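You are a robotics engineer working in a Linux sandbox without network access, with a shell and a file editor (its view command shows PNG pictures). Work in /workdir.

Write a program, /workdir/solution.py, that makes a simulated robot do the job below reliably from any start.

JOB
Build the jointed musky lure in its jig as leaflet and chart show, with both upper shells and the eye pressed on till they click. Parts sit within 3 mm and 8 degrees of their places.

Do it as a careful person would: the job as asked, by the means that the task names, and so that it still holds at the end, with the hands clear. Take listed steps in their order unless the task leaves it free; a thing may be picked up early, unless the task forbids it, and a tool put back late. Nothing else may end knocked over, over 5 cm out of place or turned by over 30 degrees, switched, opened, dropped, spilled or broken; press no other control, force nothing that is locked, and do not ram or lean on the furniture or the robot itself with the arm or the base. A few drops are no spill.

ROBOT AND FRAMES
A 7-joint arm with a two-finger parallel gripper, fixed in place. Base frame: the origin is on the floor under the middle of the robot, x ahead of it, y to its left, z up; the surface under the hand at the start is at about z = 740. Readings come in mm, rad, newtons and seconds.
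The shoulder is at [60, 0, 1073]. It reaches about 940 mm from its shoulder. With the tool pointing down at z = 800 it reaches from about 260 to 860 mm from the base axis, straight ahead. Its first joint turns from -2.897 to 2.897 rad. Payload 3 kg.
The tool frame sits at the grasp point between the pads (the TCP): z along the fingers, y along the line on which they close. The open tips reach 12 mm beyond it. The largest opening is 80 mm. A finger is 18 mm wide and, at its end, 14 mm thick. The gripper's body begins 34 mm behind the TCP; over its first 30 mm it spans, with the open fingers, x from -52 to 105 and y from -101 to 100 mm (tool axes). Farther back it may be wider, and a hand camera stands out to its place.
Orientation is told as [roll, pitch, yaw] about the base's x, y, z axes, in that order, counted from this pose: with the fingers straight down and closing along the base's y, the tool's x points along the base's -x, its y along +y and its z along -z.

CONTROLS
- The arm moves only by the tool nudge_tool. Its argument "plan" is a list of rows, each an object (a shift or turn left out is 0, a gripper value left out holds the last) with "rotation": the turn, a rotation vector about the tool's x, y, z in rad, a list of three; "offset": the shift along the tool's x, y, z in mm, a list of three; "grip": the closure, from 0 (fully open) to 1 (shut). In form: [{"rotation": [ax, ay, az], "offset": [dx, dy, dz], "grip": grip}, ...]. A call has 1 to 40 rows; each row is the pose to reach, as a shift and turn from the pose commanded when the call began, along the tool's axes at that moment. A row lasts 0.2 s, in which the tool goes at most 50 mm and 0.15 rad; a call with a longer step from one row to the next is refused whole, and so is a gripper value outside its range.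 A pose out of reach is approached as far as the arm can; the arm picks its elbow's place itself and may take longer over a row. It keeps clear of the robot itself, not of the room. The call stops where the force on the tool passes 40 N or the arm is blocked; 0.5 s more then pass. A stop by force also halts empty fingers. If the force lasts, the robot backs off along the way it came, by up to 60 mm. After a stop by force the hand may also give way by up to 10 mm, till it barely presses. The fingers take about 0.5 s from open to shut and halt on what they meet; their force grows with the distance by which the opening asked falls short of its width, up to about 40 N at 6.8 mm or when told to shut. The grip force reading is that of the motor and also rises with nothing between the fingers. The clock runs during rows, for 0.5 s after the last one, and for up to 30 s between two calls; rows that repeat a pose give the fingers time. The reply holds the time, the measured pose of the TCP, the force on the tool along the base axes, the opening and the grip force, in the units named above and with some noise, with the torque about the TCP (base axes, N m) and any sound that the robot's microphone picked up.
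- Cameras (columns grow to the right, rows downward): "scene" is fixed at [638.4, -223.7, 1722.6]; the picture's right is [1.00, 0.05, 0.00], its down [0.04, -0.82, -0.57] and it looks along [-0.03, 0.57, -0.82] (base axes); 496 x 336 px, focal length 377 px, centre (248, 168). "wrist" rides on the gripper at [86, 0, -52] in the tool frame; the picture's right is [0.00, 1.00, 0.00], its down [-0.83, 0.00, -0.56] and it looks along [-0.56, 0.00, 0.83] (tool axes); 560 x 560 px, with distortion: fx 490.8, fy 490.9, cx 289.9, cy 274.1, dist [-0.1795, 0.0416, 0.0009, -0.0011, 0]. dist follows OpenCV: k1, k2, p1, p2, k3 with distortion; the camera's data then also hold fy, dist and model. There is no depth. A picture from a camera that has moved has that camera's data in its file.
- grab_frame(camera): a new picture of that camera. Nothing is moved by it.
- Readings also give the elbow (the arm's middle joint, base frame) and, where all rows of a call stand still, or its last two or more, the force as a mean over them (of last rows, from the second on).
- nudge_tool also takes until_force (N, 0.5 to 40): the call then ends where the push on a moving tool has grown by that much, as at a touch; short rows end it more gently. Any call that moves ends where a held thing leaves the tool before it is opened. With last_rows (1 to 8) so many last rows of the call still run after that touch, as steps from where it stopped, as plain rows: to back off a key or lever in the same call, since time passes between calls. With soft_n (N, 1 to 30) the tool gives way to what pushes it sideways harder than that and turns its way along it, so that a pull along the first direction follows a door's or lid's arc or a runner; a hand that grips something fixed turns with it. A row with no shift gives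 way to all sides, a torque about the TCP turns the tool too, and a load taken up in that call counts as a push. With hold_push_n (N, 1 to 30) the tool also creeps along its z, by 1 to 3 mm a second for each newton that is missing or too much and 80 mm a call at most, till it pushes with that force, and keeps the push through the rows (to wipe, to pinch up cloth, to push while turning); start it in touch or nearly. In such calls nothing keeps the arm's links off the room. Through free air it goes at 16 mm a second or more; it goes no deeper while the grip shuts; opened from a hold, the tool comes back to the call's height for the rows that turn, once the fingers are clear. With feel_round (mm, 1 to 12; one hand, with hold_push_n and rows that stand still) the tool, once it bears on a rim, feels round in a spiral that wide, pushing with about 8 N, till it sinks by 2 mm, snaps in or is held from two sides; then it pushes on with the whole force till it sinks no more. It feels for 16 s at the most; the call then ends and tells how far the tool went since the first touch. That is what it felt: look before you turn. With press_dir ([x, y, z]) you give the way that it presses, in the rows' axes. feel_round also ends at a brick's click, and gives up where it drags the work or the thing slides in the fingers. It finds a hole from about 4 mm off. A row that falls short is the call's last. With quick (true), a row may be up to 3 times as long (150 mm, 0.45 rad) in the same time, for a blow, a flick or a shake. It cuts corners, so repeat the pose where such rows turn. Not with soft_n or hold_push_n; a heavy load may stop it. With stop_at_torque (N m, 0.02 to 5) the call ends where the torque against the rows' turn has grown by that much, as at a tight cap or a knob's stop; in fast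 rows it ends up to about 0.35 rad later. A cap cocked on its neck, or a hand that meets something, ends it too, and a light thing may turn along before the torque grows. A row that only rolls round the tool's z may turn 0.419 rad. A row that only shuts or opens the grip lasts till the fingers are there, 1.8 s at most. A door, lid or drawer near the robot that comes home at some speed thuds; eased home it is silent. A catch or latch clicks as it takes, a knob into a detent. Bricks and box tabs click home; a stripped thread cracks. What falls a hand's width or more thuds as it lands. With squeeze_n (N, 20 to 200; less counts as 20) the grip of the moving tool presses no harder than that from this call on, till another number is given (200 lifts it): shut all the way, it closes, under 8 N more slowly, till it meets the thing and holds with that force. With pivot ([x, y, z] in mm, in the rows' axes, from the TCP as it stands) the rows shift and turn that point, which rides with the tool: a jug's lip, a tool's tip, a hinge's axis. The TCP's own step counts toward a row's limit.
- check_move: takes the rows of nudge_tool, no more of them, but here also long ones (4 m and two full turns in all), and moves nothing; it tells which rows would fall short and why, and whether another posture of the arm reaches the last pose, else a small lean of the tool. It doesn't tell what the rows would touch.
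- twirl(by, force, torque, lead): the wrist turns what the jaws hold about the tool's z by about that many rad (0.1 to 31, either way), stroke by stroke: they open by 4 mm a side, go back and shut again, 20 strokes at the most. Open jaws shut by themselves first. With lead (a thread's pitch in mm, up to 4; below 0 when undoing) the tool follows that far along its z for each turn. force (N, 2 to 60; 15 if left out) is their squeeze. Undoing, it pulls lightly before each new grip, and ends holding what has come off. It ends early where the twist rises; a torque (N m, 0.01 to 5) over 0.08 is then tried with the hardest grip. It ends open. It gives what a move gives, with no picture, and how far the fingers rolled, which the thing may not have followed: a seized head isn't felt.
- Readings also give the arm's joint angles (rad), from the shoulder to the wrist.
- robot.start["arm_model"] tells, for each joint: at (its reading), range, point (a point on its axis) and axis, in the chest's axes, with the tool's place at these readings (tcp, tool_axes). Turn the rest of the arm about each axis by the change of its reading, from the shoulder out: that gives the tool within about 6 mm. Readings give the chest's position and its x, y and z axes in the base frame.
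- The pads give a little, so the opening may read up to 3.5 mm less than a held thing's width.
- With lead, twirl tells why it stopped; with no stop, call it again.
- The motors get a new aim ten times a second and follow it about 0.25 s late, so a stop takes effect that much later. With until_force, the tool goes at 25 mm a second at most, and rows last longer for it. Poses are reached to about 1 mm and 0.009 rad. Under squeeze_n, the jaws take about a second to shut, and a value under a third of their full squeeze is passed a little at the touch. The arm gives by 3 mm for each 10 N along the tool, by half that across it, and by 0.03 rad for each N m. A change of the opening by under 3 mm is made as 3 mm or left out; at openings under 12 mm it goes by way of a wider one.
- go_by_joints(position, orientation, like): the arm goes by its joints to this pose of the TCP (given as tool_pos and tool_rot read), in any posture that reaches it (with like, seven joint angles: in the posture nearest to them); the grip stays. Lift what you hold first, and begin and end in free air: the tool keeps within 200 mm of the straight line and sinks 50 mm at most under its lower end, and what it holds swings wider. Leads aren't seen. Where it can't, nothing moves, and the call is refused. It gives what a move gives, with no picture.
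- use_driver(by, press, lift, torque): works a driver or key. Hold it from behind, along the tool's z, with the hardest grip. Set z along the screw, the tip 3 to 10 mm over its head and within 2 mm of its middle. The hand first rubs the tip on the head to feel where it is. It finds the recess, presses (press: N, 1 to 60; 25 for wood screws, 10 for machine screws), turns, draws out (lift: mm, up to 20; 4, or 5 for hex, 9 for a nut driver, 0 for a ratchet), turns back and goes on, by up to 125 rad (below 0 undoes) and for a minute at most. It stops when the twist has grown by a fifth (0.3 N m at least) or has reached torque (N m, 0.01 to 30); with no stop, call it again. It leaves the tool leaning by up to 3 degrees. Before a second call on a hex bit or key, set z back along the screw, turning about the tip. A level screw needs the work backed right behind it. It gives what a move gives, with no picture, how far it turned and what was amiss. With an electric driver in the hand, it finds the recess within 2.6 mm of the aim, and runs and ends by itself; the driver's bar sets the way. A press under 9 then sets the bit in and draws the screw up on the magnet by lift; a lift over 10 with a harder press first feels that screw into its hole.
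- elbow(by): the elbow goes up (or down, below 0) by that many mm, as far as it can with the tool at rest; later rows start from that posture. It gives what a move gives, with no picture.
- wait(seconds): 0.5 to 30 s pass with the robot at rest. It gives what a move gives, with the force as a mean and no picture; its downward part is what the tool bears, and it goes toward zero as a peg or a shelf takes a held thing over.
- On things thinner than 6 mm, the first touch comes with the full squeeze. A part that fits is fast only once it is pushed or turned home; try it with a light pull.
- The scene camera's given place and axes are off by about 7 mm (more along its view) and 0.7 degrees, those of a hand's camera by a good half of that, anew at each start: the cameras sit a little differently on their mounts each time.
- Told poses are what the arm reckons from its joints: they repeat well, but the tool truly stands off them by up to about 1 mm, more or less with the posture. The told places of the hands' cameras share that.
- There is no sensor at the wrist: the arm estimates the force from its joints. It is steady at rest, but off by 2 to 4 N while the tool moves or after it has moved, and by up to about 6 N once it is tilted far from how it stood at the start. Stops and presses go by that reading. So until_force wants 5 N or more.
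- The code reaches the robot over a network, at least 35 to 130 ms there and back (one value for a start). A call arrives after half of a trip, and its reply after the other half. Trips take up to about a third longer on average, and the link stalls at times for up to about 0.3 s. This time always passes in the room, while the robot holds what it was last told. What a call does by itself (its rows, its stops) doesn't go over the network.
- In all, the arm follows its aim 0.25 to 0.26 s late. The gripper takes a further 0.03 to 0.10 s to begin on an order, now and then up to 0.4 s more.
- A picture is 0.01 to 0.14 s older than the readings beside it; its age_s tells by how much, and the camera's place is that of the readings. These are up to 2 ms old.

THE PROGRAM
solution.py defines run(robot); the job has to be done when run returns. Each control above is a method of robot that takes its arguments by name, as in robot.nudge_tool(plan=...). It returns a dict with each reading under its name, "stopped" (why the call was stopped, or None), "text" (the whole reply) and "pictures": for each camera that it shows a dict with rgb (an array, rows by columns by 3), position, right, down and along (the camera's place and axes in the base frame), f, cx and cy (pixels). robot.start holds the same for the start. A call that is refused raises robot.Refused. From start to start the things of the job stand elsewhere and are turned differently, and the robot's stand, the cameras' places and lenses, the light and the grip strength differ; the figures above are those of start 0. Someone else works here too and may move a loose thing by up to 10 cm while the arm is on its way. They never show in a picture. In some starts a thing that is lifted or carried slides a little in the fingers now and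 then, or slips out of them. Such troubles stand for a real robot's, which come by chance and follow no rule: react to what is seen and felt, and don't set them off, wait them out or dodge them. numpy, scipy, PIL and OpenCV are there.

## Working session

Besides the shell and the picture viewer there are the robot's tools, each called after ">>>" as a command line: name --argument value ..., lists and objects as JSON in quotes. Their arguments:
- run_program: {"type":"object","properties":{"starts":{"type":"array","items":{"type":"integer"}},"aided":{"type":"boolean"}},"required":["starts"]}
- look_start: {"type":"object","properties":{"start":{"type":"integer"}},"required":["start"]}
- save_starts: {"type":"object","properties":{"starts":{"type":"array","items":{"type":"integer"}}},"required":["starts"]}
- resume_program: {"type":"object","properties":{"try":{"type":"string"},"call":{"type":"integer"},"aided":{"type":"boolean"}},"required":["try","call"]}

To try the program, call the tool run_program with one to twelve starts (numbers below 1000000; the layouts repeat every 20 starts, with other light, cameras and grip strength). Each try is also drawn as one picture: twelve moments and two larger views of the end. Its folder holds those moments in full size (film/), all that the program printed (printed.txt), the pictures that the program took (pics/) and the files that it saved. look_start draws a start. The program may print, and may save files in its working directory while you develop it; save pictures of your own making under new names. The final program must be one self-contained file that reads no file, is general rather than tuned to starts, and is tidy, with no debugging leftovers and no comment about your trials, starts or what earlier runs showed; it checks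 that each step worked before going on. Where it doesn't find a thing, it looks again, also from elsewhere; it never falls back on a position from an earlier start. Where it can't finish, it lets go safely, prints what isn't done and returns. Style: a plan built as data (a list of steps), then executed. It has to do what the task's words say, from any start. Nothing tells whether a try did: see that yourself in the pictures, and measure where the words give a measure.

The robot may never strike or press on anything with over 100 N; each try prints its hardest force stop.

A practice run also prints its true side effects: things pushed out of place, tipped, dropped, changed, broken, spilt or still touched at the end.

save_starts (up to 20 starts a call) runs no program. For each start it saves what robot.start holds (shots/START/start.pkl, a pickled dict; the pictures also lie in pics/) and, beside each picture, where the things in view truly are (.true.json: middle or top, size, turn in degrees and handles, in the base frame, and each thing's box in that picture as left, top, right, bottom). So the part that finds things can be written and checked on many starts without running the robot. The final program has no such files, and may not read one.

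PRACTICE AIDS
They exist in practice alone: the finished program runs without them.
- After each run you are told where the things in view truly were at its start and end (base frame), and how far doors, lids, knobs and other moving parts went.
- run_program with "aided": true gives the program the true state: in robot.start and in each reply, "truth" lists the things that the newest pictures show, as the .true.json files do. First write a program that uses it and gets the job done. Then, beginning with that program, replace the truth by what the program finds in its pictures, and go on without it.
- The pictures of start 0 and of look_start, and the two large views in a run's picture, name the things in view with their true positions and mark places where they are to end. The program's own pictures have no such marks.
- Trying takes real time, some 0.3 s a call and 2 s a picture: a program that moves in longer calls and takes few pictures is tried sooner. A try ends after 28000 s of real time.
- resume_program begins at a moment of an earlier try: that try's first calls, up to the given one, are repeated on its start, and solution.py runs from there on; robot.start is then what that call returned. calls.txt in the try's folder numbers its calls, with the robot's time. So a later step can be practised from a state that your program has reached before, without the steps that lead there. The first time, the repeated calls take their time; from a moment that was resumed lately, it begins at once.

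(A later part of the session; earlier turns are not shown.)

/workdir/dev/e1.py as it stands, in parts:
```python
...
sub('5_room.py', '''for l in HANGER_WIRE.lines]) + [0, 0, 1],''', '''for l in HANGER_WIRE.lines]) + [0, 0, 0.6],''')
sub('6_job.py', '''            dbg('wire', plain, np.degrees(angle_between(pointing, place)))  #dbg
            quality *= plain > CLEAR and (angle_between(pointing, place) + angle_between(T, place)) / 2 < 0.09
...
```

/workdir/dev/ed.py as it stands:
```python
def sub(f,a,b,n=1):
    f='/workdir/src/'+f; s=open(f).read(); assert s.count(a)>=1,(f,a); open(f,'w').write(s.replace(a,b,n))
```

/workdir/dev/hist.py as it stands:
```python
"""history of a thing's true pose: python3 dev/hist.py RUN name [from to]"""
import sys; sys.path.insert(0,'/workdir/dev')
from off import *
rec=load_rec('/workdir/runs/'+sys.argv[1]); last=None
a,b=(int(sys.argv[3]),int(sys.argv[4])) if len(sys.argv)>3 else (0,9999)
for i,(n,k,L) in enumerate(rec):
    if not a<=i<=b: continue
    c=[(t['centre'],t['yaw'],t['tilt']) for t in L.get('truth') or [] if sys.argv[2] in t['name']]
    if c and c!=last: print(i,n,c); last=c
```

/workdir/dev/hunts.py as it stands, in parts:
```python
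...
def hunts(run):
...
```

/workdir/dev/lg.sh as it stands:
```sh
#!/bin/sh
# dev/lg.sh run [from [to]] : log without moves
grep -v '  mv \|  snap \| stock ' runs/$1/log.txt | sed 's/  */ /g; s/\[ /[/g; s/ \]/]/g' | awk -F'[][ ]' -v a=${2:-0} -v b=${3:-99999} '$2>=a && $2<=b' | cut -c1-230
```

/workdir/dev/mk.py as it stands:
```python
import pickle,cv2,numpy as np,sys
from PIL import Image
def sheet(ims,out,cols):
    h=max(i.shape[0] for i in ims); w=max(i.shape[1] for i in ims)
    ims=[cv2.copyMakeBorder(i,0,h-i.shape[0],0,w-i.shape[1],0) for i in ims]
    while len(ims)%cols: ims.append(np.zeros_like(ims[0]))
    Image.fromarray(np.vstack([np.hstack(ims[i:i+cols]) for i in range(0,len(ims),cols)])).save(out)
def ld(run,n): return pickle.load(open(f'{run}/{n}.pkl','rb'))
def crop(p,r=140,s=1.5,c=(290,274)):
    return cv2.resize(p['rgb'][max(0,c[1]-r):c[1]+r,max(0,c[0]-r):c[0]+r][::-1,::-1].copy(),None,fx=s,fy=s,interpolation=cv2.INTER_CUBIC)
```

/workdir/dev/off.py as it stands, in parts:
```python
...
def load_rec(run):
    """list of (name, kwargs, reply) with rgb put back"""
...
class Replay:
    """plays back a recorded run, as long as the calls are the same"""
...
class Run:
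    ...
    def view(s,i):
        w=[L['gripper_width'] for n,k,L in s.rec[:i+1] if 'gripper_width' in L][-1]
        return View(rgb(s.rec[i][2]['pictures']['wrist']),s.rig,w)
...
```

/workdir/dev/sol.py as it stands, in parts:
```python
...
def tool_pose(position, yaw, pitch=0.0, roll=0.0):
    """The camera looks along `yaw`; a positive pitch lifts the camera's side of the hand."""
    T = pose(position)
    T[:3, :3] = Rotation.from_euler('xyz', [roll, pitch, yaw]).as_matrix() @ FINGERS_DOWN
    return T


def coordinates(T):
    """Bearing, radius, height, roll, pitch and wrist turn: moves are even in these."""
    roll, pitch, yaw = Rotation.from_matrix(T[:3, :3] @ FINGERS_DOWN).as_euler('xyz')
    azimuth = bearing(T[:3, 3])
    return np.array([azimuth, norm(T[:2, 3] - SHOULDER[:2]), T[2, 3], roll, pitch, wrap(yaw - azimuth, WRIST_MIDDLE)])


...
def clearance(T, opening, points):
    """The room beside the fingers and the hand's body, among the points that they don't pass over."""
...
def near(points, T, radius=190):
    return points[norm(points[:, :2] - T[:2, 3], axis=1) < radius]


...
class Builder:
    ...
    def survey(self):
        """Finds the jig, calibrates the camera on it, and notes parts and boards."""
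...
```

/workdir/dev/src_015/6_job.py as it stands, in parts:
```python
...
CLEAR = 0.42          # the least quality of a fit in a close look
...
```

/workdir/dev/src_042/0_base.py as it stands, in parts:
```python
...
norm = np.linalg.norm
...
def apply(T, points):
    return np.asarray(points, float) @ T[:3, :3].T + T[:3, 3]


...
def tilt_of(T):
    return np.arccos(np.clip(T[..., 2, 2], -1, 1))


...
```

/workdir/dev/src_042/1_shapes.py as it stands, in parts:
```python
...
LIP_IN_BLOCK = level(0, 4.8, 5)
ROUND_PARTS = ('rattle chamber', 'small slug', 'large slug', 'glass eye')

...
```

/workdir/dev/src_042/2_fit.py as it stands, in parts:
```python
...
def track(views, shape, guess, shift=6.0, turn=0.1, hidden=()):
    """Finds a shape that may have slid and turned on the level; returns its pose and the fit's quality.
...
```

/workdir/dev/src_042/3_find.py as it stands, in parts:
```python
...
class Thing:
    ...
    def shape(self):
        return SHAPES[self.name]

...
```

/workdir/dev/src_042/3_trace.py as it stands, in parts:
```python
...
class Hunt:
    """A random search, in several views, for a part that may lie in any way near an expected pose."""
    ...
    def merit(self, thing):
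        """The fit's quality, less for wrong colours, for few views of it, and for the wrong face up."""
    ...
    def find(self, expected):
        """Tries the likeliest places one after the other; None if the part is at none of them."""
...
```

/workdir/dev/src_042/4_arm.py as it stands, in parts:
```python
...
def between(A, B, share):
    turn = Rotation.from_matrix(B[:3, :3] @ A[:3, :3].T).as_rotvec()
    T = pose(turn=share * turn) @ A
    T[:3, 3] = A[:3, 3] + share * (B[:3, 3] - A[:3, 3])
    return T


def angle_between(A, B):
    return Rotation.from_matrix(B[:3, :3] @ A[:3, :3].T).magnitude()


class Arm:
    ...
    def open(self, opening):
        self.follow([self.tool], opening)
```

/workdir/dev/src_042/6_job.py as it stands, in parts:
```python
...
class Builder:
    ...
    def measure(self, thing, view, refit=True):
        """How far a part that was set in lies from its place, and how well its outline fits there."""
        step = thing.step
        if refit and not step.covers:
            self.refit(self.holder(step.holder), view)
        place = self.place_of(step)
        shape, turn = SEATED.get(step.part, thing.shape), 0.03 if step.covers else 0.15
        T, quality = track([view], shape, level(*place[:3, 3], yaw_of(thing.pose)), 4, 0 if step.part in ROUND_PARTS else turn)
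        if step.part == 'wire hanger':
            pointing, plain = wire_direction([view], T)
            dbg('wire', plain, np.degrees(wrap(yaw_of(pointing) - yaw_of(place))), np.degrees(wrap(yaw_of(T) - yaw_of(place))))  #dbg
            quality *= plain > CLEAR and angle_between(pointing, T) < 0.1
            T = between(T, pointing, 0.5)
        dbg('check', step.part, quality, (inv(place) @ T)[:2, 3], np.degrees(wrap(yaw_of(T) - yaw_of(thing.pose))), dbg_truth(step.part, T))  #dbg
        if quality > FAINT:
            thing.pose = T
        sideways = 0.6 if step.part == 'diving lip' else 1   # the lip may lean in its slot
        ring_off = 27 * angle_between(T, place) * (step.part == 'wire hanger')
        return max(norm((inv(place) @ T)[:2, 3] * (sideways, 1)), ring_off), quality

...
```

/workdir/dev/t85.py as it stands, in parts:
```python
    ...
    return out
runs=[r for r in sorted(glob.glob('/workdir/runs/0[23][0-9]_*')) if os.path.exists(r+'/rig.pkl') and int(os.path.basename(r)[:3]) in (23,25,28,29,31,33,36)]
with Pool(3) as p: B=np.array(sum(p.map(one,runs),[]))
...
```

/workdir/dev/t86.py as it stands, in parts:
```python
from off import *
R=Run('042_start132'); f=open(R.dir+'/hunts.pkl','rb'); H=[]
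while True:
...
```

```bash
cd /workdir; for s in 133 134 131; do echo "#### $s"; dev/lg.sh 042_start$s | sed -n '/===== wire hanger/,/===== upper tail/p' | grep -v "in hand\|refit\|proud\|look " | cut -c1-200; done
```

```text
#### 133
[120 185s] ===== wire hanger
[121 185s] elbow [174. 255. 1242.9] [218.1, 199.0, 1277.9] [-2.087, -0.658, 2.649, 1.852, 0.445, 0.747, -0.983]
[121 185s] choose wire hanger [548.45 528.9] cost 0.79 direct True open 27.7 [0. 0. 155.23]
[127 196s] shut 10.4 11.7 0.77 [1.27 -0.04 0.22] 0.53 | true [1.8 2.1] dz 0.0 dyaw 1 tilt 1
[135 212s] wire 0.9 -7.45 -7.45
[135 212s] check wire hanger 0.63 [-0.1 0.13] -7.73 | true [0.1 0.7] dz 0.0 dyaw -2 tilt 4
[141 219s] wire 0.84 3.03 0.53
[141 219s] check wire hanger 0.73 [-0.1 0.11] 9.15 | true [-0.3 0.3] dz 0.0 dyaw 1 tilt 0
[141 219s] ===== wire hanger
[142 219s] elbow [52.9 305.9 1186.] [155.1, 233.8, 1280.0] [-1.798, -0.653, 2.635, 1.862, 0.445, 0.745, 0.918]
[142 219s] choose wire hanger [396.31 556.65] cost 1.84 direct True open 27.59 [0. 10. -72.69]
[148 227s] shut 9.9 11.59 0.77 [0.77 -0.33 0.28] 3.02 | true [-1.8 1.1] dz 1.0 dyaw 2 tilt 1
[156 240s] wire 0.82 -11.68 -9.18
[156 240s] check wire hanger 0.48 [-0.63 0.11] -10.75 | true [0.3 1.4] dz 0.0 dyaw -1 tilt 6
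[162 248s] wire 0.89 0.67 0.67
[162 248s] check wire hanger 0.67 [-0.11 0.24] 11.8 | true [0.2 0.7] dz 0.0 dyaw -1 tilt 0
[162 248s] ===== wire hanger
[162 248s] choose wire hanger [296.99 790.78] cost 6.78 direct True open 27.59 [-0. -10. -7.47]
[168 255s] shut 9.9 11.59 0.61 [0.64 0.4 -1.28] -1.96 | true [-1.4 -1.3] dz 0.0 dyaw -0 tilt 0
[176 269s] wire 0.96 -0.81 -0.81
[176 269s] check wire hanger 0.78 [-0.1 1.94] -0.79 | true [-0. 1.2] dz 0.0 dyaw 2 tilt 0
[181 275s] wire 0.96 -0.82 -0.82
[181 275s] check wire hanger 0.8 [-0.19 1.69] 0.09 | true [0.2 0.5] dz 0.0 dyaw 2 tilt 0
[181 275s] ===== wire hanger
[182 275s] elbow [134.9 283.8 1214.9] [215.9, 186.1, 1291.9] [-2.124, -0.6, 2.7, 1.976, 0.178, 0.529, 0.881]
[182 275s] choose wire hanger [420.85 756.52] cost 2.25 direct False open 27.64 [0. -20. -0.8]
[188 285s] shut 0.0 11.64 0.47 [-1.32 -0.32 -0.08] 84.44 | true [83.6 -30.4] dz 0.0 dyaw 111 tilt 0
[189 287s] TROUBLE the wire hanger is not in the fingers
[200 307s] inspect wire hanger wire hanger [354.59 794.84 740.] 0.71 4 -> (array([355.48, 796.49, 740.]), 0.52, 0, False, '| true [-0.1 1.1] dz 0.0 dyaw -0 tilt 0')
[200 307s] choose wire hanger [355.48 796.49] cost 2.76 direct False open 27.64 [0. -25. 3.11]
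[206 332s] shut 10.5 11.64 0.44 [1.09 -0.6 -0.88] -0.0 | true [-0.5 -2.] dz 0.0 dyaw 1 tilt 0
[207 334s] set down 0.89 [179.66 709.99] [0. -25. -6.35] 756.22
[212 342s] elbow [-80.9 272.1 1185.9] [17.0, 277.0, 1241.0] [-1.311, -0.789, 2.779, 1.857, 0.801, 0.159, -0.44]
[212 342s] choose wire hanger [179.66 709.99] cost 0.45 direct True open 27.61 [0. 0. 31.78]
[218 351s] shut 10.4 11.61 0.78 [1.29 -0.3 0.12] 1.36 | true [1.1 -0.7] dz 0.0 dyaw 1 tilt 1
[220 355s] TROUBLE the part has slipped from the fingers
[231 373s] inspect wire hanger wire hanger [429.11 574.51 740.] 0.38 4 -> None
[261 442s] by joints [1.791, -0.745, -0.625, 3.03, -0.604, 0.878, -0.693] None
[267 451s] inspect wire hanger large slug [115.97 283.19 740.] 0.2 4 -> None
[275 485s] inspect wire hanger small slug [-132.29 739.67 740.] 0.15 4 -> None
[293 522s] choose wire hanger [428.23 575.54] cost 0.27 direct True open 27.63 [0. 0. 37.78]
[295 530s] TROUBLE the wire hanger is not where it was
[306 547s] inspect wire hanger wire hanger [429.18 575.34 740.] 0.41 4 -> (array([436.75, 577.37, 745.9]), 0.58, 90, True, '| true [0. 0.9] dz 7.2 dyaw -2 tilt 90')
[306 547s] choose wire hanger [436.75 577.37] cost 13.88 direct False open 32 [0. 0. 33.75]
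[311 561s] shut 15.0 16 1.0 [0. 0. 0.] 0.0 | true [-0.7 1.1] dz 6.6 dyaw -2 tilt 90
[312 562s] set down 12.26 [324.71 571.69] [0. 0. 26.82] 754.4
[326 586s] inspect wire hanger wire hanger [333.29 569.93 740.] 0.43 4 -> (array([340.67, 571.89, 745.9]), 0.56, 90, True, '| true [0.4 1.2] dz 6.7 dyaw 0 tilt 90')
[326 586s] choose wire hanger [340.67 571.89] cost 9.82 direct False open 52 [-0. -33.8 -60.82]
[333 607s] shut 35.0 36 1.0 [0. 0. 0.] 0.0 | true [-0.6 0.5] dz 5.9 dyaw 0 tilt 90
[334 608s] set down 6.05 [275.27 560.05] [-0. 52. -64.47] 756.1
[348 635s] inspect wire hanger wire hanger [290.59 556.1 740.] 0.38 4 -> (array([297.69, 557.42, 745.9]), 0.52, 90, True, '| true [0.4 1.1] dz 7.3 dyaw 4 tilt 90')
[348 635s] choose wire hanger [297.69 557.42] cost 9.13 direct False open 52 [-2.84 52.68 -75.34]
[353 665s] shut 35.0 36 1.0 [0. 0. 0.] 0.0 | true [-0.7 1.] dz 7.7 dyaw 2 tilt 90
[354 666s] set down 3.25 [275.27 560.05] [-0. -34. -31.99] 755.98
[359 677s] elbow [-3. 254.1 1268.9] [-3.0, 254.1, 1268.9] [1.965, 0.696, -0.49, 2.334, 0.817, -0.244, 0.159]
[369 694s] inspect wire hanger wire hanger [276.45 557. 740.] 0.47 4 -> (array([274.79, 560.02, 741.16]), 0.64, 14, True, '| true [-0.5 0.3] dz 13.1 dyaw 0 tilt 16')
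[369 694s] choose wire hanger [274.79 560.02] cost 0.05 direct False open 27.64 [-0.09 -13.52 60.41]
[376 711s] shut 10.9 11.64 1.0 [0. 0. 0.] 0.0 | true [0.7 0.3] dz 13.2 dyaw 0 tilt 16
[377 712s] set down 0.0 [275.27 560.05] [0. 0. 60.51] 754.0
[391 737s] inspect wire hanger wire hanger [274.14 560.32 740.] 0.63 4 -> (array([274.35, 560.62, 740.]), 0.69, 0, False, '| true [-0. 1.] dz 0.0 dyaw -1 tilt 0')
[391 737s] choose wire hanger [274.35 560.62] cost 0.17 direct True open 27.64 [0. 0. 17.14]
[397 747s] shut 9.9 11.64 0.74 [-0.01 0.21 -0.38] -2.4 | true [-0.7 0.7] dz 0.0 dyaw -1 tilt 0
[405 760s] wire 0.87 -3.35 -3.35
[405 760s] check wire hanger 0.69 [0.08 0.79] -3.24 | true [0.6 2.2] dz 0.0 dyaw 1 tilt 0
[411 767s] wire 0.86 -0.08 -0.08
[411 767s] check wire hanger 0.7 [-0.19 0.6] 3.41 | true [1.1 2.4] dz 0.0 dyaw 1 tilt 0
[411 767s] ===== diving lip
[411 767s] choose block with lip [744.88 428.09] cost 1.18 direct True open 20.0 [0. -10. 51.19]
[413 771s] choose block with lip [744.2 428.6] cost 1.22 direct True open 20.0 [-0. -10. 51.08]
[419 779s] shut 3.2 4.0 0.76 [0.25 -0. 0.62] -0.0 | true [0.7 1.8] dz 0.0 dyaw 0 tilt 1
[424 787s] gauge -0.34
[429 799s] slid home 6.01
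[434 807s] check diving lip 0.68 [0.42 -0.59] 0.41 | true [0.7 1.5] dz 0.0 dyaw 0 tilt 0
[434 807s] ===== upper tail shell
#### 134
[117 183s] ===== wire hanger
[117 183s] choose wire hanger [270.67 746.35] cost 0.49 direct True open 27.61 [0. 0. -5.75]
[123 192s] shut 10.4 11.61 0.75 [-0.79 0.06 -1.34] 2.76 | true [0.9 -0.2] dz 0.0 dyaw 1 tilt 0
[131 204s] wire 0.83 -19.19 8.31
[131 204s] check wire hanger 0.0 [-0.52 0.46] -6.01 | true [-0.4 -3.1] dz 0.0 dyaw 9 tilt 6
[136 210s] wire 0.81 -17.44 7.56
[136 210s] check wire hanger 0.0 [-0.36 0.69] -5.56 | true [0.3 -3.1] dz 0.0 dyaw 9 tilt 6
[138 214s] wire 0.75 -17.42 2.58
[138 214s] check wire hanger 0.0 [0.48 0.67] -8.13 | true [-0.3 -2.4] dz 0.0 dyaw 7 tilt 6
[138 214s] TROUBLE the wire hanger does not sit in its place
[149 231s] inspect wire hanger wire hanger [436.57 518.48 761.] 0 4 -> (array([435.3 , 520.14, 762.29]), 0.6, 8, True, '| true [0.6 -1.6] dz 10.5 dyaw 2 tilt 6')
[149 231s] choose wire hanger [435.3 520.14] cost 1.02 direct False open 27.64 [-1.73 -7.75 37.84]
[154 247s] shut 10.4 11.64 1.0 [0. 0. 0.] 0.0 | true [0.4 -1.3] dz 10.7 dyaw 1 tilt 6
[155 248s] set down 0.0 [375.11 362.09] [0. 0. 42.71] 763.2
[169 274s] inspect wire hanger wire hanger [374.24 360.94 740.] 0.69 4 -> (array([374.75, 360.95, 740.]), 0.64, 0, False, '| true [0.2 -1.7] dz 0.0 dyaw 1 tilt 0')
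[169 274s] choose wire hanger [374.75 360.95] cost 0.66 direct True open 27.61 [0. 0. -53.59]
[175 286s] shut 10.4 11.61 0.8 [0.61 -0.11 -0.04] -1.47 | true [1.1 -0.7] dz 0.0 dyaw -2 tilt 0
[183 297s] wire 0.99 4.37 4.37
[183 297s] check wire hanger 0.67 [-0.91 -0.73] 4.37 | true [4.1 0.5] dz 0.0 dyaw -4 tilt 6
[189 305s] wire 0.95 1.86 1.86
[189 305s] check wire hanger 0.73 [-0.39 -0.18] -2.41 | true [1.8 -0.3] dz 0.0 dyaw -1 tilt 0
[189 305s] ===== wire hanger
[189 305s] choose wire hanger [255.98 462.92] cost 1.94 direct True open 27.59 [0. 10. 106.63]
[195 316s] shut 9.8 11.59 0.86 [-1.13 0.63 -0.22] 0.32 | true [-0.2 -1.7] dz 0.0 dyaw -2 tilt 0
[203 328s] wire 0.86 3.68 3.68
[203 328s] check wire hanger 0.69 [0.5 0.12] 4.39 | true [0.3 -0.7] dz 0.0 dyaw -1 tilt 0
[209 336s] wire 0.89 0.3 0.3
[209 336s] check wire hanger 0.63 [0.12 -0.4] -3.26 | true [0.5 -0.5] dz 0.0 dyaw -2 tilt 0
[209 336s] ===== wire hanger
[209 336s] choose wire hanger [509.48 624.98] cost 1.4 direct True open 27.59 [0. 10. 115.82]
[215 343s] shut 9.8 11.59 0.81 [-0.85 0.09 -0.07] 2.88 | true [0.8 -1.7] dz 0.0 dyaw 1 tilt 0
[223 355s] wire 0.83 3.24 3.24
[223 355s] check wire hanger 0.62 [0.38 -0.17] 3.25 | true [-0.3 -0.7] dz 0.0 dyaw -1 tilt 0
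[229 363s] wire 0.84 -0.6 1.9
[229 363s] check wire hanger 0.62 [-0.73 0.29] -2.63 | true [-0.8 -1.1] dz 0.0 dyaw -0 tilt 0
[229 363s] ===== wire hanger
[229 363s] choose wire hanger [377.03 621.38] cost 0.26 direct True open 27.61 [0. 0. 112.68]
[235 371s] shut 10.4 11.61 0.76 [0.33 0.1 -0.84] 0.9 | true [-0. -1.3] dz 0.0 dyaw 2 tilt 0
[243 384s] wire 0.88 -7.84 -7.84
[243 384s] check wire hanger 0.58 [-0.69 1.42] -7.71 | true [1.7 0.7] dz 0.0 dyaw 0 tilt 4
[249 392s] wire 0.86 2.25 -0.25
[249 392s] check wire hanger 0.68 [-0.14 0.73] 9.0 | true [0.1 -0.2] dz 0.0 dyaw 0 tilt 0
[249 392s] ===== diving lip
[249 392s] choose block with lip [657.98 439.12] cost 0.18 direct True open 20.0 [0. 0. 25.58]
[251 396s] choose block with lip [658.31 438.77] cost 0.18 direct True open 20.0 [0. 0. 25.39]
[257 405s] shut 3.1 4.0 0.63 [1.48 -0. -0.01] -0.0 | true [0.4 -2.2] dz 0.0 dyaw 0 tilt 1
[262 413s] gauge -0.13
[266 422s] slid home 4.31
[271 430s] check diving lip 0.61 [1.47 -0.29] 3.57 | true [1.3 -2.2] dz 0.0 dyaw 1 tilt 4
[271 430s] ===== upper tail shell
#### 131
[121 192s] ===== wire hanger
[121 192s] choose wire hanger [358.6 370.23] cost 0.42 direct True open 27.61 [0. 0. 15.79]
[127 200s] shut 10.5 11.61 0.74 [0.7 -0.38 0.37] 3.17 | true [-0.2 0.7] dz 0.0 dyaw 2 tilt 1
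[135 211s] wire 0.83 -9.68 -9.68
[135 211s] check wire hanger 0.53 [-1.59 -0.53] -10.03 | true [2.2 1.1] dz 0.0 dyaw -2 tilt 6
[141 219s] wire 0.91 -0.2 -0.2
[141 219s] check wire hanger 0.71 [-0.47 -0.04] 9.52 | true [0.8 1.4] dz 0.0 dyaw -1 tilt 0
[141 219s] ===== wire hanger
[141 219s] choose wire hanger [367.57 443.04] cost 1.74 direct True open 27.59 [0. 10. 10.82]
[147 226s] shut 10.1 11.59 0.84 [-0.02 -0.03 0.29] 1.64 | true [-0.1 1.6] dz 0.0 dyaw 1 tilt 0
[155 237s] wire 0.88 -10.96 -10.96
[155 237s] check wire hanger 0.52 [-0.86 -0.4] -10.82 | true [0.1 3.] dz 0.0 dyaw -3 tilt 6
[161 245s] wire 0.8 1.75 -0.75
[161 245s] check wire hanger 0.42 [-0.98 -0.01] 11.61 | true [-0.4 2.] dz 0.0 dyaw -3 tilt 0
[166 251s] wire 0.88 3.07 3.07
[166 251s] check wire hanger 0.67 [-0.75 -0.49] 2.54 | true [0. 2.1] dz 0.0 dyaw -1 tilt 0
[166 251s] ===== wire hanger
[166 251s] choose wire hanger [425.18 271.12] cost 0.28 direct True open 27.61 [0. 0. 77.1]
[172 258s] shut 10.5 11.61 0.74 [0.49 -0.11 0.07] 2.68 | true [-0.1 0.9] dz 0.0 dyaw 1 tilt 0
[180 269s] wire 0.9 3.53 3.53
[180 269s] check wire hanger 0.69 [-0.77 -0.86] 3.67 | true [0.1 2.4] dz 0.0 dyaw -1 tilt 0
[186 277s] wire 0.89 0.39 0.39
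[186 277s] check wire hanger 0.73 [-0.8 -0.2] -3.3 | true [0.1 2.3] dz 0.0 dyaw -1 tilt 0
[186 277s] ===== wire hanger
[186 277s] choose wire hanger [586.8 452.47] cost 1.28 direct True open 27.64 [0. -5. 178.11]
[192 286s] shut 10.1 11.64 0.71 [0.76 -0.25 0.07] -1.12 | true [-0.2 0.9] dz 0.0 dyaw -1 tilt 0
[200 300s] wire 0.88 -3.99 -6.49
[200 300s] check wire hanger 0.6 [-0.33 1.08] -4.89 | true [0.5 2.5] dz 0.0 dyaw -0 tilt 0
[206 307s] wire 0.87 0.23 2.73
[206 307s] check wire hanger 0.66 [-0.95 0.63] 6.51 | true [0.4 1.8] dz 0.0 dyaw 0 tilt 0
[206 307s] ===== diving lip
[206 307s] choose block with lip [663.64 446.25] cost 0.19 direct True open 20.0 [0. 0. 23.8]
[208 310s] choose block with lip [664.09 447.1] cost 0.18 direct True open 20.0 [0. 0. 24.04]
[214 319s] shut 3.1 4.0 0.43 [0.86 0. -0.63] 0.0 | true [-0.4 1.] dz 0.0 dyaw -0 tilt 0
[219 327s] gauge 0.01
[225 342s] slid home 5.51
[230 350s] check diving lip 0.68 [0.05 -0.42] -0.29 | true [0.4 1.5] dz 0.0 dyaw 1 tilt 0
[230 350s] ===== upper tail shell
```

```bash
cd /workdir/dev; cat > t87.py <<'EOF'
import os; os.environ['OMP_NUM_THREADS']=os.environ['OPENBLAS_NUM_THREADS']='1'
from hunts import *
from multiprocessing import Pool
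cv2.setNumThreads(1)
def one(run):
    out=[]; n=0
    for R,part,guess,idx,known,ts in hunts(run):
        if len(idx)<2 or 'shell' in part or not ts or min(norm(np.array(t['centre'][:2])-guess[:2,3]) for t in ts)>130: continue
        n+=1
        if run=='042_start132' and n>3: break
        t0=time.time(); H=Hunt([R.view(i) for i in idx],part,R.colour,known); th=H.find(guess)
        b=max(H.tried,key=H.merit); m=apply(b.pose,[12.3,0,8] if part=='wire hanger' else b.shape.middle)
        t=min(ts,key=lambda t:norm(m[:2]-t['centre'][:2])); e=norm((m-t['centre'])[:2]); tilt=np.degrees(tilt_of(b.pose))
        good=th and e<5 and min(abs(tilt-t['tilt']),abs(180-tilt-t['tilt']) if part!='glass eye' else 99)<15
        out.append(f"{run} {idx[-1]} {part}: {'good' if good else 'WRONG' if th else 'NONE'} m {H.merit(b):.2f} tilt {tilt:.0f}/{t['tilt']} err {e:.1f} tries {len(H.tried)} dist {norm(np.array(t['centre'][:2])-guess[:2,3]):.0f} {time.time()-t0:.0f}s")
    return out
runs=[p.split('/')[3] for p in sorted(glob.glob('/workdir/runs/*/hunts.pkl')) if int(p.split('/')[3][:3])>=int(os.environ.get('FROM',19)) and os.path.exists(os.path.dirname(p)+'/rig.pkl')]
with Pool(2) as p, open(sys.argv[1],'w') as f:
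    for o in p.imap(one,runs):
        for l in o: print(l,file=f,flush=True)
EOF
(timeout 570 python3 t87.py h87_old.txt; wc -l h87_old.txt; grep -v good h87_old.txt)
```

```text
104 h87_old.txt
042_start132 97 small slug: NONE m 0.33 tilt 45/90 err 116.1 tries 6 dist 1 28s
042_start132 115 small slug: NONE m 0.37 tilt 53/90 err 121.0 tries 6 dist 1 29s
042_start132 128 small slug: NONE m 0.35 tilt 67/90 err 122.5 tries 6 dist 1 30s
042_start133 231 wire hanger: NONE m 0.43 tilt 90/90 err 0.5 tries 6 dist 11 30s
```

```bash
cd /workdir; dev/lg.sh 042_start134 117 132 | cut -c1-200; python3 dev/hist.py 042_start134 'wire hanger' 117 132 | cut -c1-250
```

```text
[117 183s] refit lower head shell 0.87 [0.09 0.21] -0.13 | true [-0.2 -0.9] dz 0.0 dyaw -0 tilt 0
[117 183s] check large slug 0.7 [-0.06 1.] -0.0 | true [0.6 -0.2] dz 0.0 dyaw 152 tilt 0
[117 183s] ===== wire hanger
[117 183s] choose wire hanger [270.67 746.35] cost 0.49 direct True open 27.61 [0. 0. -5.75]
[119 188s] look wire hanger 0.74 moved [-0.12 1.35] -5.9 | true [1.4 -0.3] dz 0.0 dyaw -1 tilt 0
[123 192s] shut 10.4 11.61 0.75 [-0.79 0.06 -1.34] 2.76 | true [0.9 -0.2] dz 0.0 dyaw 1 tilt 0
[126 197s] in hand 0.72 0.75 [-0.01 -0.02 -0.] -0.05 | true [1.1 -1.3] dz -0.3 dyaw 1 tilt 0
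[126 197s] refit lower tail shell 0.81 [0.18 -0.29] -0.05 | true [0.9 -1.1] dz 0.0 dyaw -0 tilt 0
[128 202s] proud 1.31 [-0.11 0.86]
[131 204s] refit lower tail shell 0.83 [-0.54 0.22] -0.56 | true [0.4 -0.9] dz 0.0 dyaw 0 tilt 0
[131 204s] wire 0.83 -19.19 8.31
[131 204s] check wire hanger 0.0 [-0.52 0.46] -6.01 | true [-0.4 -3.1] dz 0.0 dyaw 9 tilt 6
117 grab_frame [([260.0, 453.0, 748.0], -72.0, 0), ([512.0, 615.0, 748.0], -76.0, 0), ([257.0, 746.0, 748.0], -169.0, 0), ([385.0, 632.0, 748.0], 48.0, 0)]
119 grab_frame [([260.0, 453.0, 748.0], -72.0, 0), ([257.0, 746.0, 748.0], -169.0, 0)]
124 nudge_tool [([260.0, 453.0, 748.0], -72.0, 0), ([257.0, 746.0, 768.0], -169.0, 0)]
125 nudge_tool [([260.0, 453.0, 748.0], -72.0, 0), ([427.0, 529.0, 798.0], 134.0, 0)]
126 grab_frame [([260.0, 453.0, 748.0], -72.0, 0), ([512.0, 615.0, 748.0], -76.0, 0), ([427.0, 529.0, 798.0], 134.0, 0)]
127 nudge_tool [([260.0, 453.0, 748.0], -72.0, 0), ([512.0, 615.0, 748.0], -76.0, 0), ([428.0, 530.0, 782.0], 128.0, 0)]
128 nudge_tool [([260.0, 453.0, 748.0], -72.0, 0), ([512.0, 615.0, 748.0], -76.0, 0), ([428.0, 530.0, 771.0], 127.0, 0)]
129 nudge_tool [([260.0, 453.0, 748.0], -72.0, 0), ([512.0, 615.0, 748.0], -76.0, 0), ([428.0, 531.0, 771.0], 120.0, 1)]
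130 nudge_tool [([260.0, 453.0, 748.0], -72.0, 0), ([512.0, 615.0, 748.0], -76.0, 0), ([429.0, 531.0, 771.0], 120.0, 6)]
131 grab_frame [([260.0, 453.0, 748.0], -72.0, 0), ([512.0, 615.0, 748.0], -76.0, 0), ([429.0, 531.0, 771.0], 120.0, 6), ([385.0, 632.0, 748.0], 48.0, 0)]
```

```bash
cd /workdir/dev; grep -c "def tinted" ../src/3_trace.py || python3 e2.py; cat > e3.py <<'EOF'
from ed import sub
sub('6_job.py', '''            quality *= plain > CLEAR and angle_between(pointing, T) < 0.1
            T = between(T, pointing, 0.5)
''', '''            if angle_between(pointing, T) > 0.1:
                T, quality = track([view], shape, pointing, 2, 0.05)
            T, quality = between(T, pointing, 0.5), quality * (plain > CLEAR and angle_between(pointing, place) < 0.5)
''')
EOF
python3 e3.py; grep -c "def tinted" ../src/3_trace.py; (timeout 560 python3 t87.py h87_new.txt; wc -l h87_new.txt; grep -v good h87_new.txt; tail -12 h87_new.txt)
```

```text
0
1
104 h87_new.txt
042_start133 231 wire hanger: NONE m 0.44 tilt 90/90 err 0.5 tries 6 dist 11 28s
042_start132 97 small slug: good m 0.58 tilt 90/90 err 0.6 tries 2 dist 1 5s
042_start132 115 small slug: good m 0.58 tilt 90/90 err 1.3 tries 2 dist 1 5s
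042_start132 128 small slug: good m 0.54 tilt 90/90 err 1.2 tries 6 dist 1 27s
042_start133 200 wire hanger: good m 0.52 tilt 0/0 err 1.1 tries 6 dist 11 26s
042_start133 231 wire hanger: NONE m 0.44 tilt 90/90 err 0.5 tries 6 dist 11 28s
042_start133 306 wire hanger: good m 0.57 tilt 90/90 err 0.9 tries 3 dist 11 11s
042_start133 326 wire hanger: good m 0.55 tilt 90/90 err 1.2 tries 3 dist 12 10s
042_start133 348 wire hanger: good m 0.57 tilt 90/90 err 1.2 tries 3 dist 11 11s
042_start133 369 wire hanger: good m 0.65 tilt 13/16 err 0.6 tries 2 dist 11 6s
042_start133 391 wire hanger: good m 0.69 tilt 0/0 err 1.0 tries 1 dist 13 1s
042_start134 149 wire hanger: good m 0.60 tilt 9/6 err 1.6 tries 2 dist 15 6s
042_start134 169 wire hanger: good m 0.64 tilt 0/0 err 1.7 tries 1 dist 14 1s
```

```bash
cd /workdir; python3 dev/hist.py 036_start3004 leaflet | cut -c1-200 | head; dev/lg.sh 036_start3004 0 60 | cut -c1-200 | head -30
```

```text
15 nudge_tool [([573.0, 812.0, 873.0], -41.0, 0)]
[22 35s] calibrated 0.86 [526.79 427.96] -44.99 [-4.03 -0.05 2.25] [-0.15 0.41 0.22] [86.52 -0.01 -52.38] [0.31 0.79 -0.03] 1
[22 35s] ===== lower tail shell
[22 35s] choose lower tail shell [396.13 672.07] cost 0.46 direct True open 60.4 [0. 0. 135.01]
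[24 43s] look lower tail shell 0.92 moved [-0.46 0.62] 0.12 | true [-0.3 0.7] dz 0.0 dyaw 0 tilt 0
[28 47s] shut 37.8 38.4 0.91 [-0.48 -0.01 -0.37] 0.12 | true [-0.5 0.5] dz 0.0 dyaw -0 tilt 0
[31 52s] in hand 0.81 0.91 [0.03 -0.01 0.] -0.03 | true [0.1 0.9] dz 0.3 dyaw -0 tilt 0
[33 57s] proud 0.14 [-0.7 0.35]
[36 60s] check lower tail shell 0.9 [-0.56 -0.42] 0.2 | true [0.3 0.8] dz 0.0 dyaw 0 tilt 0
[36 60s] ===== lower head shell
[36 60s] choose lower head shell [229.41 414.69] cost 0.31 direct True open 75.98 [0. 0. 81.25]
[38 63s] look lower head shell 0.9 moved [-0.98 0.33] 0.03 | true [-0.6 1.] dz 0.0 dyaw -0 tilt 0
[42 67s] shut 53.1 53.98 0.87 [-0.58 -0.18 0.3] -0.09 | true [-1.1 0.5] dz 0.0 dyaw -0 tilt 0
[45 73s] in hand 0.81 0.87 [0.02 -0.01 0.] 0.0 | true [-0.2 1.4] dz -0.3 dyaw 0 tilt 0
[47 78s] proud -0.36 [-0.33 0.72]
[50 81s] check lower head shell 0.88 [-0.02 0.67] -0.4 | true [0.3 0.4] dz 0.0 dyaw -0 tilt 0
[50 81s] ===== joint link
[50 81s] choose joint link [294.69 696.74] cost 0.33 direct True open 71.64 [0. 0. -5.55]
[52 84s] look joint link 0.79 moved [-0.16 0.46] 0.12 | true [0.5 0.2] dz 0.0 dyaw -0 tilt 0
[56 89s] shut 48.3 49.64 0.8 [0.5 -0.39 -0.44] 0.56 | true [0. -0.5] dz 0.0 dyaw 0 tilt 0
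[59 94s] in hand 0.66 0.8 [1.05 -0.02 0.] 3.94 | true [-0.4 -1.6] dz 2.0 dyaw -1 tilt 0
[59 94s] TROUBLE the joint link has slid in the fingers
[60 96s] set down 0.05 [456.32 270.8] [0. 0. 12.4] 761.68
```

```bash
cd /workdir/dev; cat > t88.py <<'EOF'
from off import *
for run in sorted(glob.glob('/workdir/runs/*_start*')):
    s=int(run.split('start')[1])
    if s%20!=4 or not os.path.exists(run+'/rec.pkl'): continue
    rec=load_rec(run); seen=[]
    for i,(n,k,L) in enumerate(rec):
        for t in L.get('truth') or []:
            if t['name'] in ('leaflet','lure chart'):
                key=(t['name'],tuple(t['centre']),t['yaw'])
                if key not in [x[1:] for x in seen]: seen.append((i,)+key)
    print(os.path.basename(run),seen)
EOF
python3 t88.py; head -40 ../runs/036_start3004/log.txt | cut -c1-170
```

```text
013_start4 [(15, 'lure chart', (905.0, 498.0, 873.0), -45.0), (15, 'leaflet', (573.0, 812.0, 873.0), -41.0)]
015_start4 [(15, 'lure chart', (905.0, 498.0, 873.0), -45.0), (15, 'leaflet', (573.0, 812.0, 873.0), -41.0)]
021_start64 [(15, 'lure chart', (905.0, 498.0, 873.0), -45.0), (15, 'leaflet', (574.0, 812.0, 873.0), -41.0)]
025_start84 [(15, 'leaflet', (573.0, 812.0, 873.0), -41.0), (15, 'lure chart', (905.0, 498.0, 873.0), -45.0)]
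031_start104 [(15, 'lure chart', (905.0, 498.0, 873.0), -45.0), (15, 'leaflet', (574.0, 812.0, 873.0), -41.0)]
033_start124 [(15, 'lure chart', (905.0, 498.0, 873.0), -45.0), (15, 'leaflet', (573.0, 812.0, 873.0), -41.0), (30, 'leaflet', (574.0, 812.0, 873.0), -41.0), (68, 'leaflet', (577.0, 819.0, 873.0), -39.0)]
036_start3004 [(15, 'lure chart', (905.0, 498.0, 873.0), -45.0), (15, 'leaflet', (573.0, 812.0, 873.0), -41.0)]
[1 3s]     mv [ 484.3  -71.6 1015.5] err [ 0.3 -0.   0.5] F [-1.8, -0.2, -1.5] w 80.1 q -0.32 0.09
[2 3s]     snap [-0.1 -0.  -0.7]
[3 5s]     mv [ 486.2   57.1 1015.1] err [-0.   0.2  0.1] F [-0.6, -0.9, -0.8] w 80.1 q -0.18 0.04
[4 5s]     snap [-0.  -0.1 -0.4]
[5 7s]     mv [ 450.5  180.2 1015.7] err [ 0.1 -0.1  0.7] F [-2.2, -0.7, -1.2] w 80.1 q -0.03 0.01
[6 7s]     snap [ 0.1 -0.1 -0.4]
[7 10s]     mv [ 379.1  287.5 1015.2] err [-0.5 -0.1  0.2] F [-1.5, 0.1, -1.6] w 80.1 q 0.07 -0.02
[8 10s]     snap [ 0.8 -0.1 -0.4]
[9 12s]     mv [ 279.5  369.5 1015.6] err [-0.9  0.3  0.6] F [-0.6, 1.2, -2.0] w 80.1 q 0.21 -0.05
[10 12s]     snap [ 0.8 -0.2 -0.5]
[11 14s]     mv [ 160.3  417.2 1015. ] err [-1.1 -0.7  0. ] F [-0.5, -0.1, -1.6] w 80.1 q 0.36 -0.11
[12 14s]     snap [ 1.   0.3 -0.5]
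[13 16s]     mv [  32.3  428.9 1015.1] err [-1.1 -0.3  0.1] F [-0.1, 1.1, -2.5] w 80.1 q 0.5 -0.14
[14 16s]     snap [ 1.1  0.4 -0.5]
[15 23s]     mv [519.8 417.5 890.1] err [-0.3 -0.7  1.5] F [-1.0, 1.6, -2.5] w 80.1 q 0.04 1.46
[16 23s]     snap [-0.6  0.6 -0.3]
[17 27s]     mv [521.5 422.2 888.4] err [ 0.1 -0.4 -0.2] F [-0.4, -0.4, -2.7] w 80.1 q 0.26 0.1
[18 27s]     snap [ 0.5 -0.1 -0.3]
[19 31s]     mv [516.6 423.9 889. ] err [-0.4  0.   0.4] F [-1.7, -0.2, -0.4] w 80.1 q 0.48 -1.24
[20 31s]     snap [ 1.3  1.  -0.6]
[21 35s]     mv [514.6 418.6 889.3] err [-1.1 -0.9  0.7] F [-1.1, -0.5, -2.5] w 80.1 q 0.79 -2.73
[22 35s]     snap [ 0.1  1.6 -0.3]
[22 35s] calibrated 0.86 [526.79 427.96] -44.99 [-4.03 -0.05  2.25] [-0.15  0.41  0.22] [ 86.52  -0.01 -52.38] [ 0.31  0.79 -0.03] 1
[22 35s] stock [('upper tail shell', array([662.,  98.]), 0.95), ('upper head shell', array([690., 207.]), 0.94), ('lower tail shell', array([396., 672.]), 0.93), ('lower
[22 35s] ===== lower tail shell
[22 35s] choose lower tail shell [396.13 672.07] cost 0.46 direct True open 60.4 [  0.     0.   135.01]
[23 43s]     mv [402.9 673.4 811.9] err [-0.8 -1.1  0.9] F [-0.8, -0.1, -2.8] w 60.0 q 0.59 -2.09
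[24 43s]     snap [0.  0.  0.1]
[24 43s] look lower tail shell 0.92 moved [-0.46  0.62] 0.12 | true [-0.3  0.7] dz 0.0 dyaw 0 tilt 0
[25 44s]     mv [403.7 675.4 788.9] err [0.4 0.3 0.9] F [-2.5, 0.0, -2.1] w 60.0 q 0.58 -2.1
[26 46s]     mv [403.5 675.  755.9] err [ 0.2 -0.1 -0.1] F [-1.3, 0.1, -2.0] w 60.0 q 0.55 -2.08
[27 47s]     mv [403.5 675.1 755.7] err [ 0.   0.1 -0.2] F [-1.0, 0.1, -2.0] w 37.8 q 0.55 -2.08
[28 47s]     snap [-0.5 -0.2 -0.1]
[28 47s] shut 37.8 38.4 0.91 [-0.48 -0.01 -0.37] 0.12 | true [-0.5  0.5] dz 0.0 dyaw -0 tilt 0
[29 49s]     mv [403.3 674.6 775.1] err [ 0.3 -0.3 -0.5] F [-0.3, 0.7, -3.2] w 37.8 q 0.56 -2.08
[30 52s]     mv [466.5 488.2 802.2] err [0.  0.1 0.6] F [-1.8, 0.3, -4.0] w 37.8 q 0.42 -1.2
[31 52s]     snap [ 0.   0.1 -0.3]
[31 52s] in hand 0.81 0.91 [ 0.03 -0.01  0.  ] -0.03 | true [0.1 0.9] dz 0.3 dyaw -0 tilt 0
[32 54s]     mv [466.8 488.2 785.4] err [ 0.4  0.  -0.2] F [-0.2, -0.2, -2.5] w 37.8 q 0.4 -1.19
[33 57s]     mv [466.2 488.9 767.7] err [-0.2  0.7  8.1] F [-0.7, 0.6, 0.6] w 37.8 q 0.38 -1.17 stopped in row 14: the force on the tool changed by as much as was asked; 
```

```bash
cd /workdir/dev; grep -n "^\[\(2[3-9]\|30\|6[0-9]\) " ../runs/033_start124/log.txt | grep -v snap | cut -c1-210; cat > t89.py <<'EOF'
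from off import *
import sol
run='/workdir/runs/033_start124'
b=Builder(Replay(run)); b.survey()
w=b.walls[b.walls[:,2]<750]; az=np.degrees(np.arctan2(w[:,1],w[:,0]-60)); m=(az>45)&(az<80)
print(np.c_[az,norm(w[:,:2]-[60,0],axis=1),w[:,:2]][m][::3].round())
rec=load_rec(run)
print([t for t in rec[15][2]['truth'] if t['name']=='leaflet'])
for i in list(range(22,32))+list(range(58,70)):
    L=rec[i][2]
    if 'tool_pos' in L:
        r,p,y=L['tool_rot']; T=tool_pose(L['tool_pos'],y,p,r)
        print(i,rec[i][0],T[:3,3].round(),np.degrees(coordinates(T)[3:]).round(),'clear',clearance(T,L['gripper_width'],near(b.walls,T,230)).round(),[(t['centre'],t['yaw']) for t in L.get('truth') or [] if t['name']=='leaflet'],L['joint angles'])
EOF
python3 t89.py
```

```text
27:[23 42s]     mv [404.3 674.2 812. ] err [-0.3 -1.3  1. ] F [-2.0, 1.3, 1.8] w 59.9 q 0.56 -2.11
29:[24 42s] look lower tail shell 0.9 moved [-0.28 -0.42] 0.15 | true [0.7 0.6] dz 0.0 dyaw 0 tilt 0
30:[25 43s]     mv [404.7 675.4 788. ] err [ 0.4  0.3 -0. ] F [-3.7, 1.2, 0.7] w 59.9 q 0.54 -2.11
31:[26 45s]     mv [404.3 675.6 756.3] err [-0.   0.5  0.3] F [-3.1, 0.3, 2.8] w 59.9 q 0.52 -2.11
32:[27 46s]     mv [404.2 675.6 756.3] err [-0.1  0.   0. ] F [-3.1, 0.4, 2.8] w 37.8 q 0.52 -2.11
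34:[28 46s] shut 37.8 38.4 0.87 [-0.31  0.07  0.27] -0.23 | true [0.4 0.9] dz 0.0 dyaw 0 tilt 0
35:[29 48s]     mv [403.8 675.7 776.3] err [-0.4  0.1  0.1] F [-2.9, 0.0, -3.1] w 37.8 q 0.53 -2.11
36:[30 49s]     mv [430.1 619.1 787.1] err [-37.9 130.7 -15.1] F [-3.2, 0.6, 1.1] w 0.0 q 0.5 -1.82 stopped in row 5: the held thing left the tool; the commanded pose is now the measured one
37:[30 49s] TROUBLE the part has slipped from the fingers
70:[60 136s]     mv [605.8 565.  865.9] err [ 0.8  0.3 -0. ] F [-1.6, 0.2, 1.2] w 79.9 q 0.76 -1.88
72:[62 139s]     mv [574.9 614.7 879.4] err [-0.9  0.4  0.9] F [-0.5, 1.2, 0.9] w 79.9 q 0.64 -2.12
74:[63 139s] inspect lower tail shell lower tail shell [585.61 618.01 740.  ] 0.79 4 -> (array([585.39, 617.76, 740.  ]), 0.78, 0, False, '| true [1.4 0.8] dz 0.0 dyaw 0 tilt 0')
75:[63 139s] choose lower tail shell [585.39 617.76] cost 7.22 direct False open 43.34 [  0.    35.   127.63]
76:[64 142s]     mv [508.4 625.6 802.3] err [-0.3 -0.2  0.2] F [0.6, 0.0, 0.7] w 42.8 q 0.36 -1.33
78:[65 142s] look lower tail shell 0.78 moved [ 0.22 -0.28] 0.02 | true [1.6 0.5] dz 0.0 dyaw 0 tilt 0
79:[66 143s]     mv [521.3 625.4 783.1] err [-0.8 -0.2 -0.1] F [-2.0, -0.2, 1.0] w 42.8 q 0.34 -1.34
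80:[67 145s]     mv [540.6 625.6 756.5] err [ 0.2 -0.  -0.5] F [-3.1, -0.7, 1.3] w 42.8 q 0.33 -1.37
81:[68 146s]     mv [540.6 625.6 756.7] err [0.  0.  0.2] F [-2.6, -1.0, 1.3] w 24.8 q 0.33 -1.37
83:[69 146s] shut 24.8 27.34 0.56 [ 3.55 -6.75  2.12] 12.93 | true [0.9 0.2] dz 0.0 dyaw -1 tilt 1
[[ 45. 864. 670. 612.]
 [ 46. 852. 647. 617.]
 [ 48. 852. 632. 631.]
 [ 49. 852. 617. 645.]
 [ 51. 852. 601. 658.]
 [ 52. 854. 587. 672.]
 [ 53. 854. 570. 685.]
 [ 55. 854. 554. 697.]
 [ 56. 858. 539. 712.]
 [ 57. 860. 523. 725.]
 [ 59. 864. 507. 739.]
 [ 60. 868. 492. 753.]
 [ 62. 872. 475. 767.]
 [ 63. 878. 460. 782.]
 [ 64. 884. 443. 797.]
 [ 66. 888. 426. 809.]
 [ 67. 896. 409. 825.]
 [ 68. 904. 392. 841.]
 [ 70. 912. 375. 856.]
 [ 71. 924. 358. 875.]]
[{'name': 'leaflet', 'centre': [573.0, 812.0, 873.0], 'size': [420.0, 193.0, 265.0], 'yaw': -41.0, 'tilt': 0, 'foot_top_z': [740.0, 1005.0]}]
23 nudge_tool [404. 673. 812.] [  0.  -0. 135.] clear 43.0 [([573.0, 812.0, 873.0], -41.0)] [0.738, 1.084, 0.557, 1.185, -0.572, 1.028, -2.108]
25 nudge_tool [404. 674. 788.] [  0.  -0. 135.] clear 33.0 [([573.0, 812.0, 873.0], -41.0)] [0.754, 1.131, 0.543, 1.155, -0.581, 1.005, -2.11]
26 nudge_tool [404. 675. 756.] [ -0.   0. 135.] clear 22.0 [([573.0, 812.0, 873.0], -41.0)] [0.771, 1.189, 0.522, 1.126, -0.599, 0.967, -2.112]
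27 nudge_tool [404. 675. 756.] [ -0.   0. 135.] clear 22.0 [([573.0, 812.0, 873.0], -41.0)] [0.771, 1.189, 0.522, 1.126, -0.599, 0.969, -2.114]
29 nudge_tool [403. 675. 776.] [  0.   0. 135.] clear 27.0 [([573.0, 812.0, 873.0], -41.0)] [0.761, 1.147, 0.532, 1.154, -0.592, 0.986, -2.11]
30 nudge_tool [430. 618. 787.] [ -0.   0. 120.] clear 57.0 [([574.0, 812.0, 873.0], -41.0)] [0.649, 0.988, 0.496, 1.419, -0.545, 0.867, -1.82]
31 nudge_tool [429. 618. 812.] [ -0.   0. 120.] clear 68.0 [([574.0, 812.0, 873.0], -41.0)] [0.637, 0.941, 0.513, 1.438, -0.529, 0.897, -1.827]
58 nudge_tool [549. 573. 866.] [-23.   3.  60.] clear 89.0 [([574.0, 812.0, 873.0], -41.0)] [0.635, 0.789, 0.307, 1.552, -0.801, 0.635, -0.487]
60 nudge_tool [605. 564. 866.] [-23.   3. 124.] clear 77.0 [([574.0, 812.0, 873.0], -41.0)] [0.197, 1.038, 0.764, 1.428, -0.707, 0.597, -1.876]
62 nudge_tool [574. 614. 880.] [ -0.  20. 150.] clear 53.0 [([574.0, 812.0, 873.0], -41.0)] [0.473, 1.011, 0.635, 1.257, -0.948, 0.846, -2.119]
64 nudge_tool [508. 625. 802.] [ -0.  35. 126.] clear 58.0 [([574.0, 812.0, 873.0], -41.0)] [0.756, 0.99, 0.356, 1.377, -1.239, 0.812, -1.326]
66 nudge_tool [521. 624. 783.] [ -0.  35. 126.] clear 37.0 [([574.0, 812.0, 873.0], -41.0)] [0.757, 1.051, 0.342, 1.314, -1.244, 0.798, -1.34]
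67 nudge_tool [540. 625. 757.] [ -0.  35. 128.] clear 7.0 [([574.0, 812.0, 873.0], -41.0)] [0.759, 1.143, 0.325, 1.211, -1.246, 0.778, -1.372]
68 nudge_tool [540. 625. 757.] [ -0.  35. 128.] clear 7.0 [([577.0, 819.0, 873.0], -39.0)] [0.759, 1.143, 0.325, 1.211, -1.244, 0.778, -1.372]
```

```bash
cd /workdir; cat dev/exp4.py
```

```text
# ---- development only: lets go of the part in mid-carry now and then
SLIP = 0.22
_travel = Builder.travel
_rng = [None]
def _slipping_travel(b, goal, opening=None):
    if _rng[0] is None and b.built: _rng[0] = np.random.default_rng(int(abs(b.built[0].pose[0, 3]) * 1000))
    arm = b.arm
    if not b.held or _rng[0].random() > SLIP * (2 if b.held.name == 'diving lip' else 1) or not getattr(b, 'setting', False):
        return _travel(b, goal, opening)
    def follow(poses, opening=None, **options):
        k = int(_rng[0].integers(1, max(2, len(poses) - 4)))
        plan = [{'offset': T[:3, 3].tolist(), 'rotation': Rotation.from_matrix(T[:3, :3]).as_rotvec().tolist()} for T in inv(arm.tool) @ np.array(poses[:k + 3][:40])]
        plan[min(k, len(plan) - 1)]['grip'] = float(np.clip(1 - (b.width + 10) / 80, 0, 1))
        arm.take(arm.robot.nudge_tool(plan=plan)); del arm.follow
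        dbg('INJECTED slip', b.held.name, arm.tool[:3, 3])
        arm.line(raised(arm.tool, 30)); arm.open(0)
        raise Trouble('the part has slipped from the fingers')
    arm.follow = follow
    _travel(b, goal, opening)
Builder.travel = _slipping_travel
_set_in = Builder.set_in
def _flag_set_in(b, step):
    b.setting = True
    try: _set_in(b, step)
    finally: b.setting = False
Builder.set_in = _flag_set_in
```

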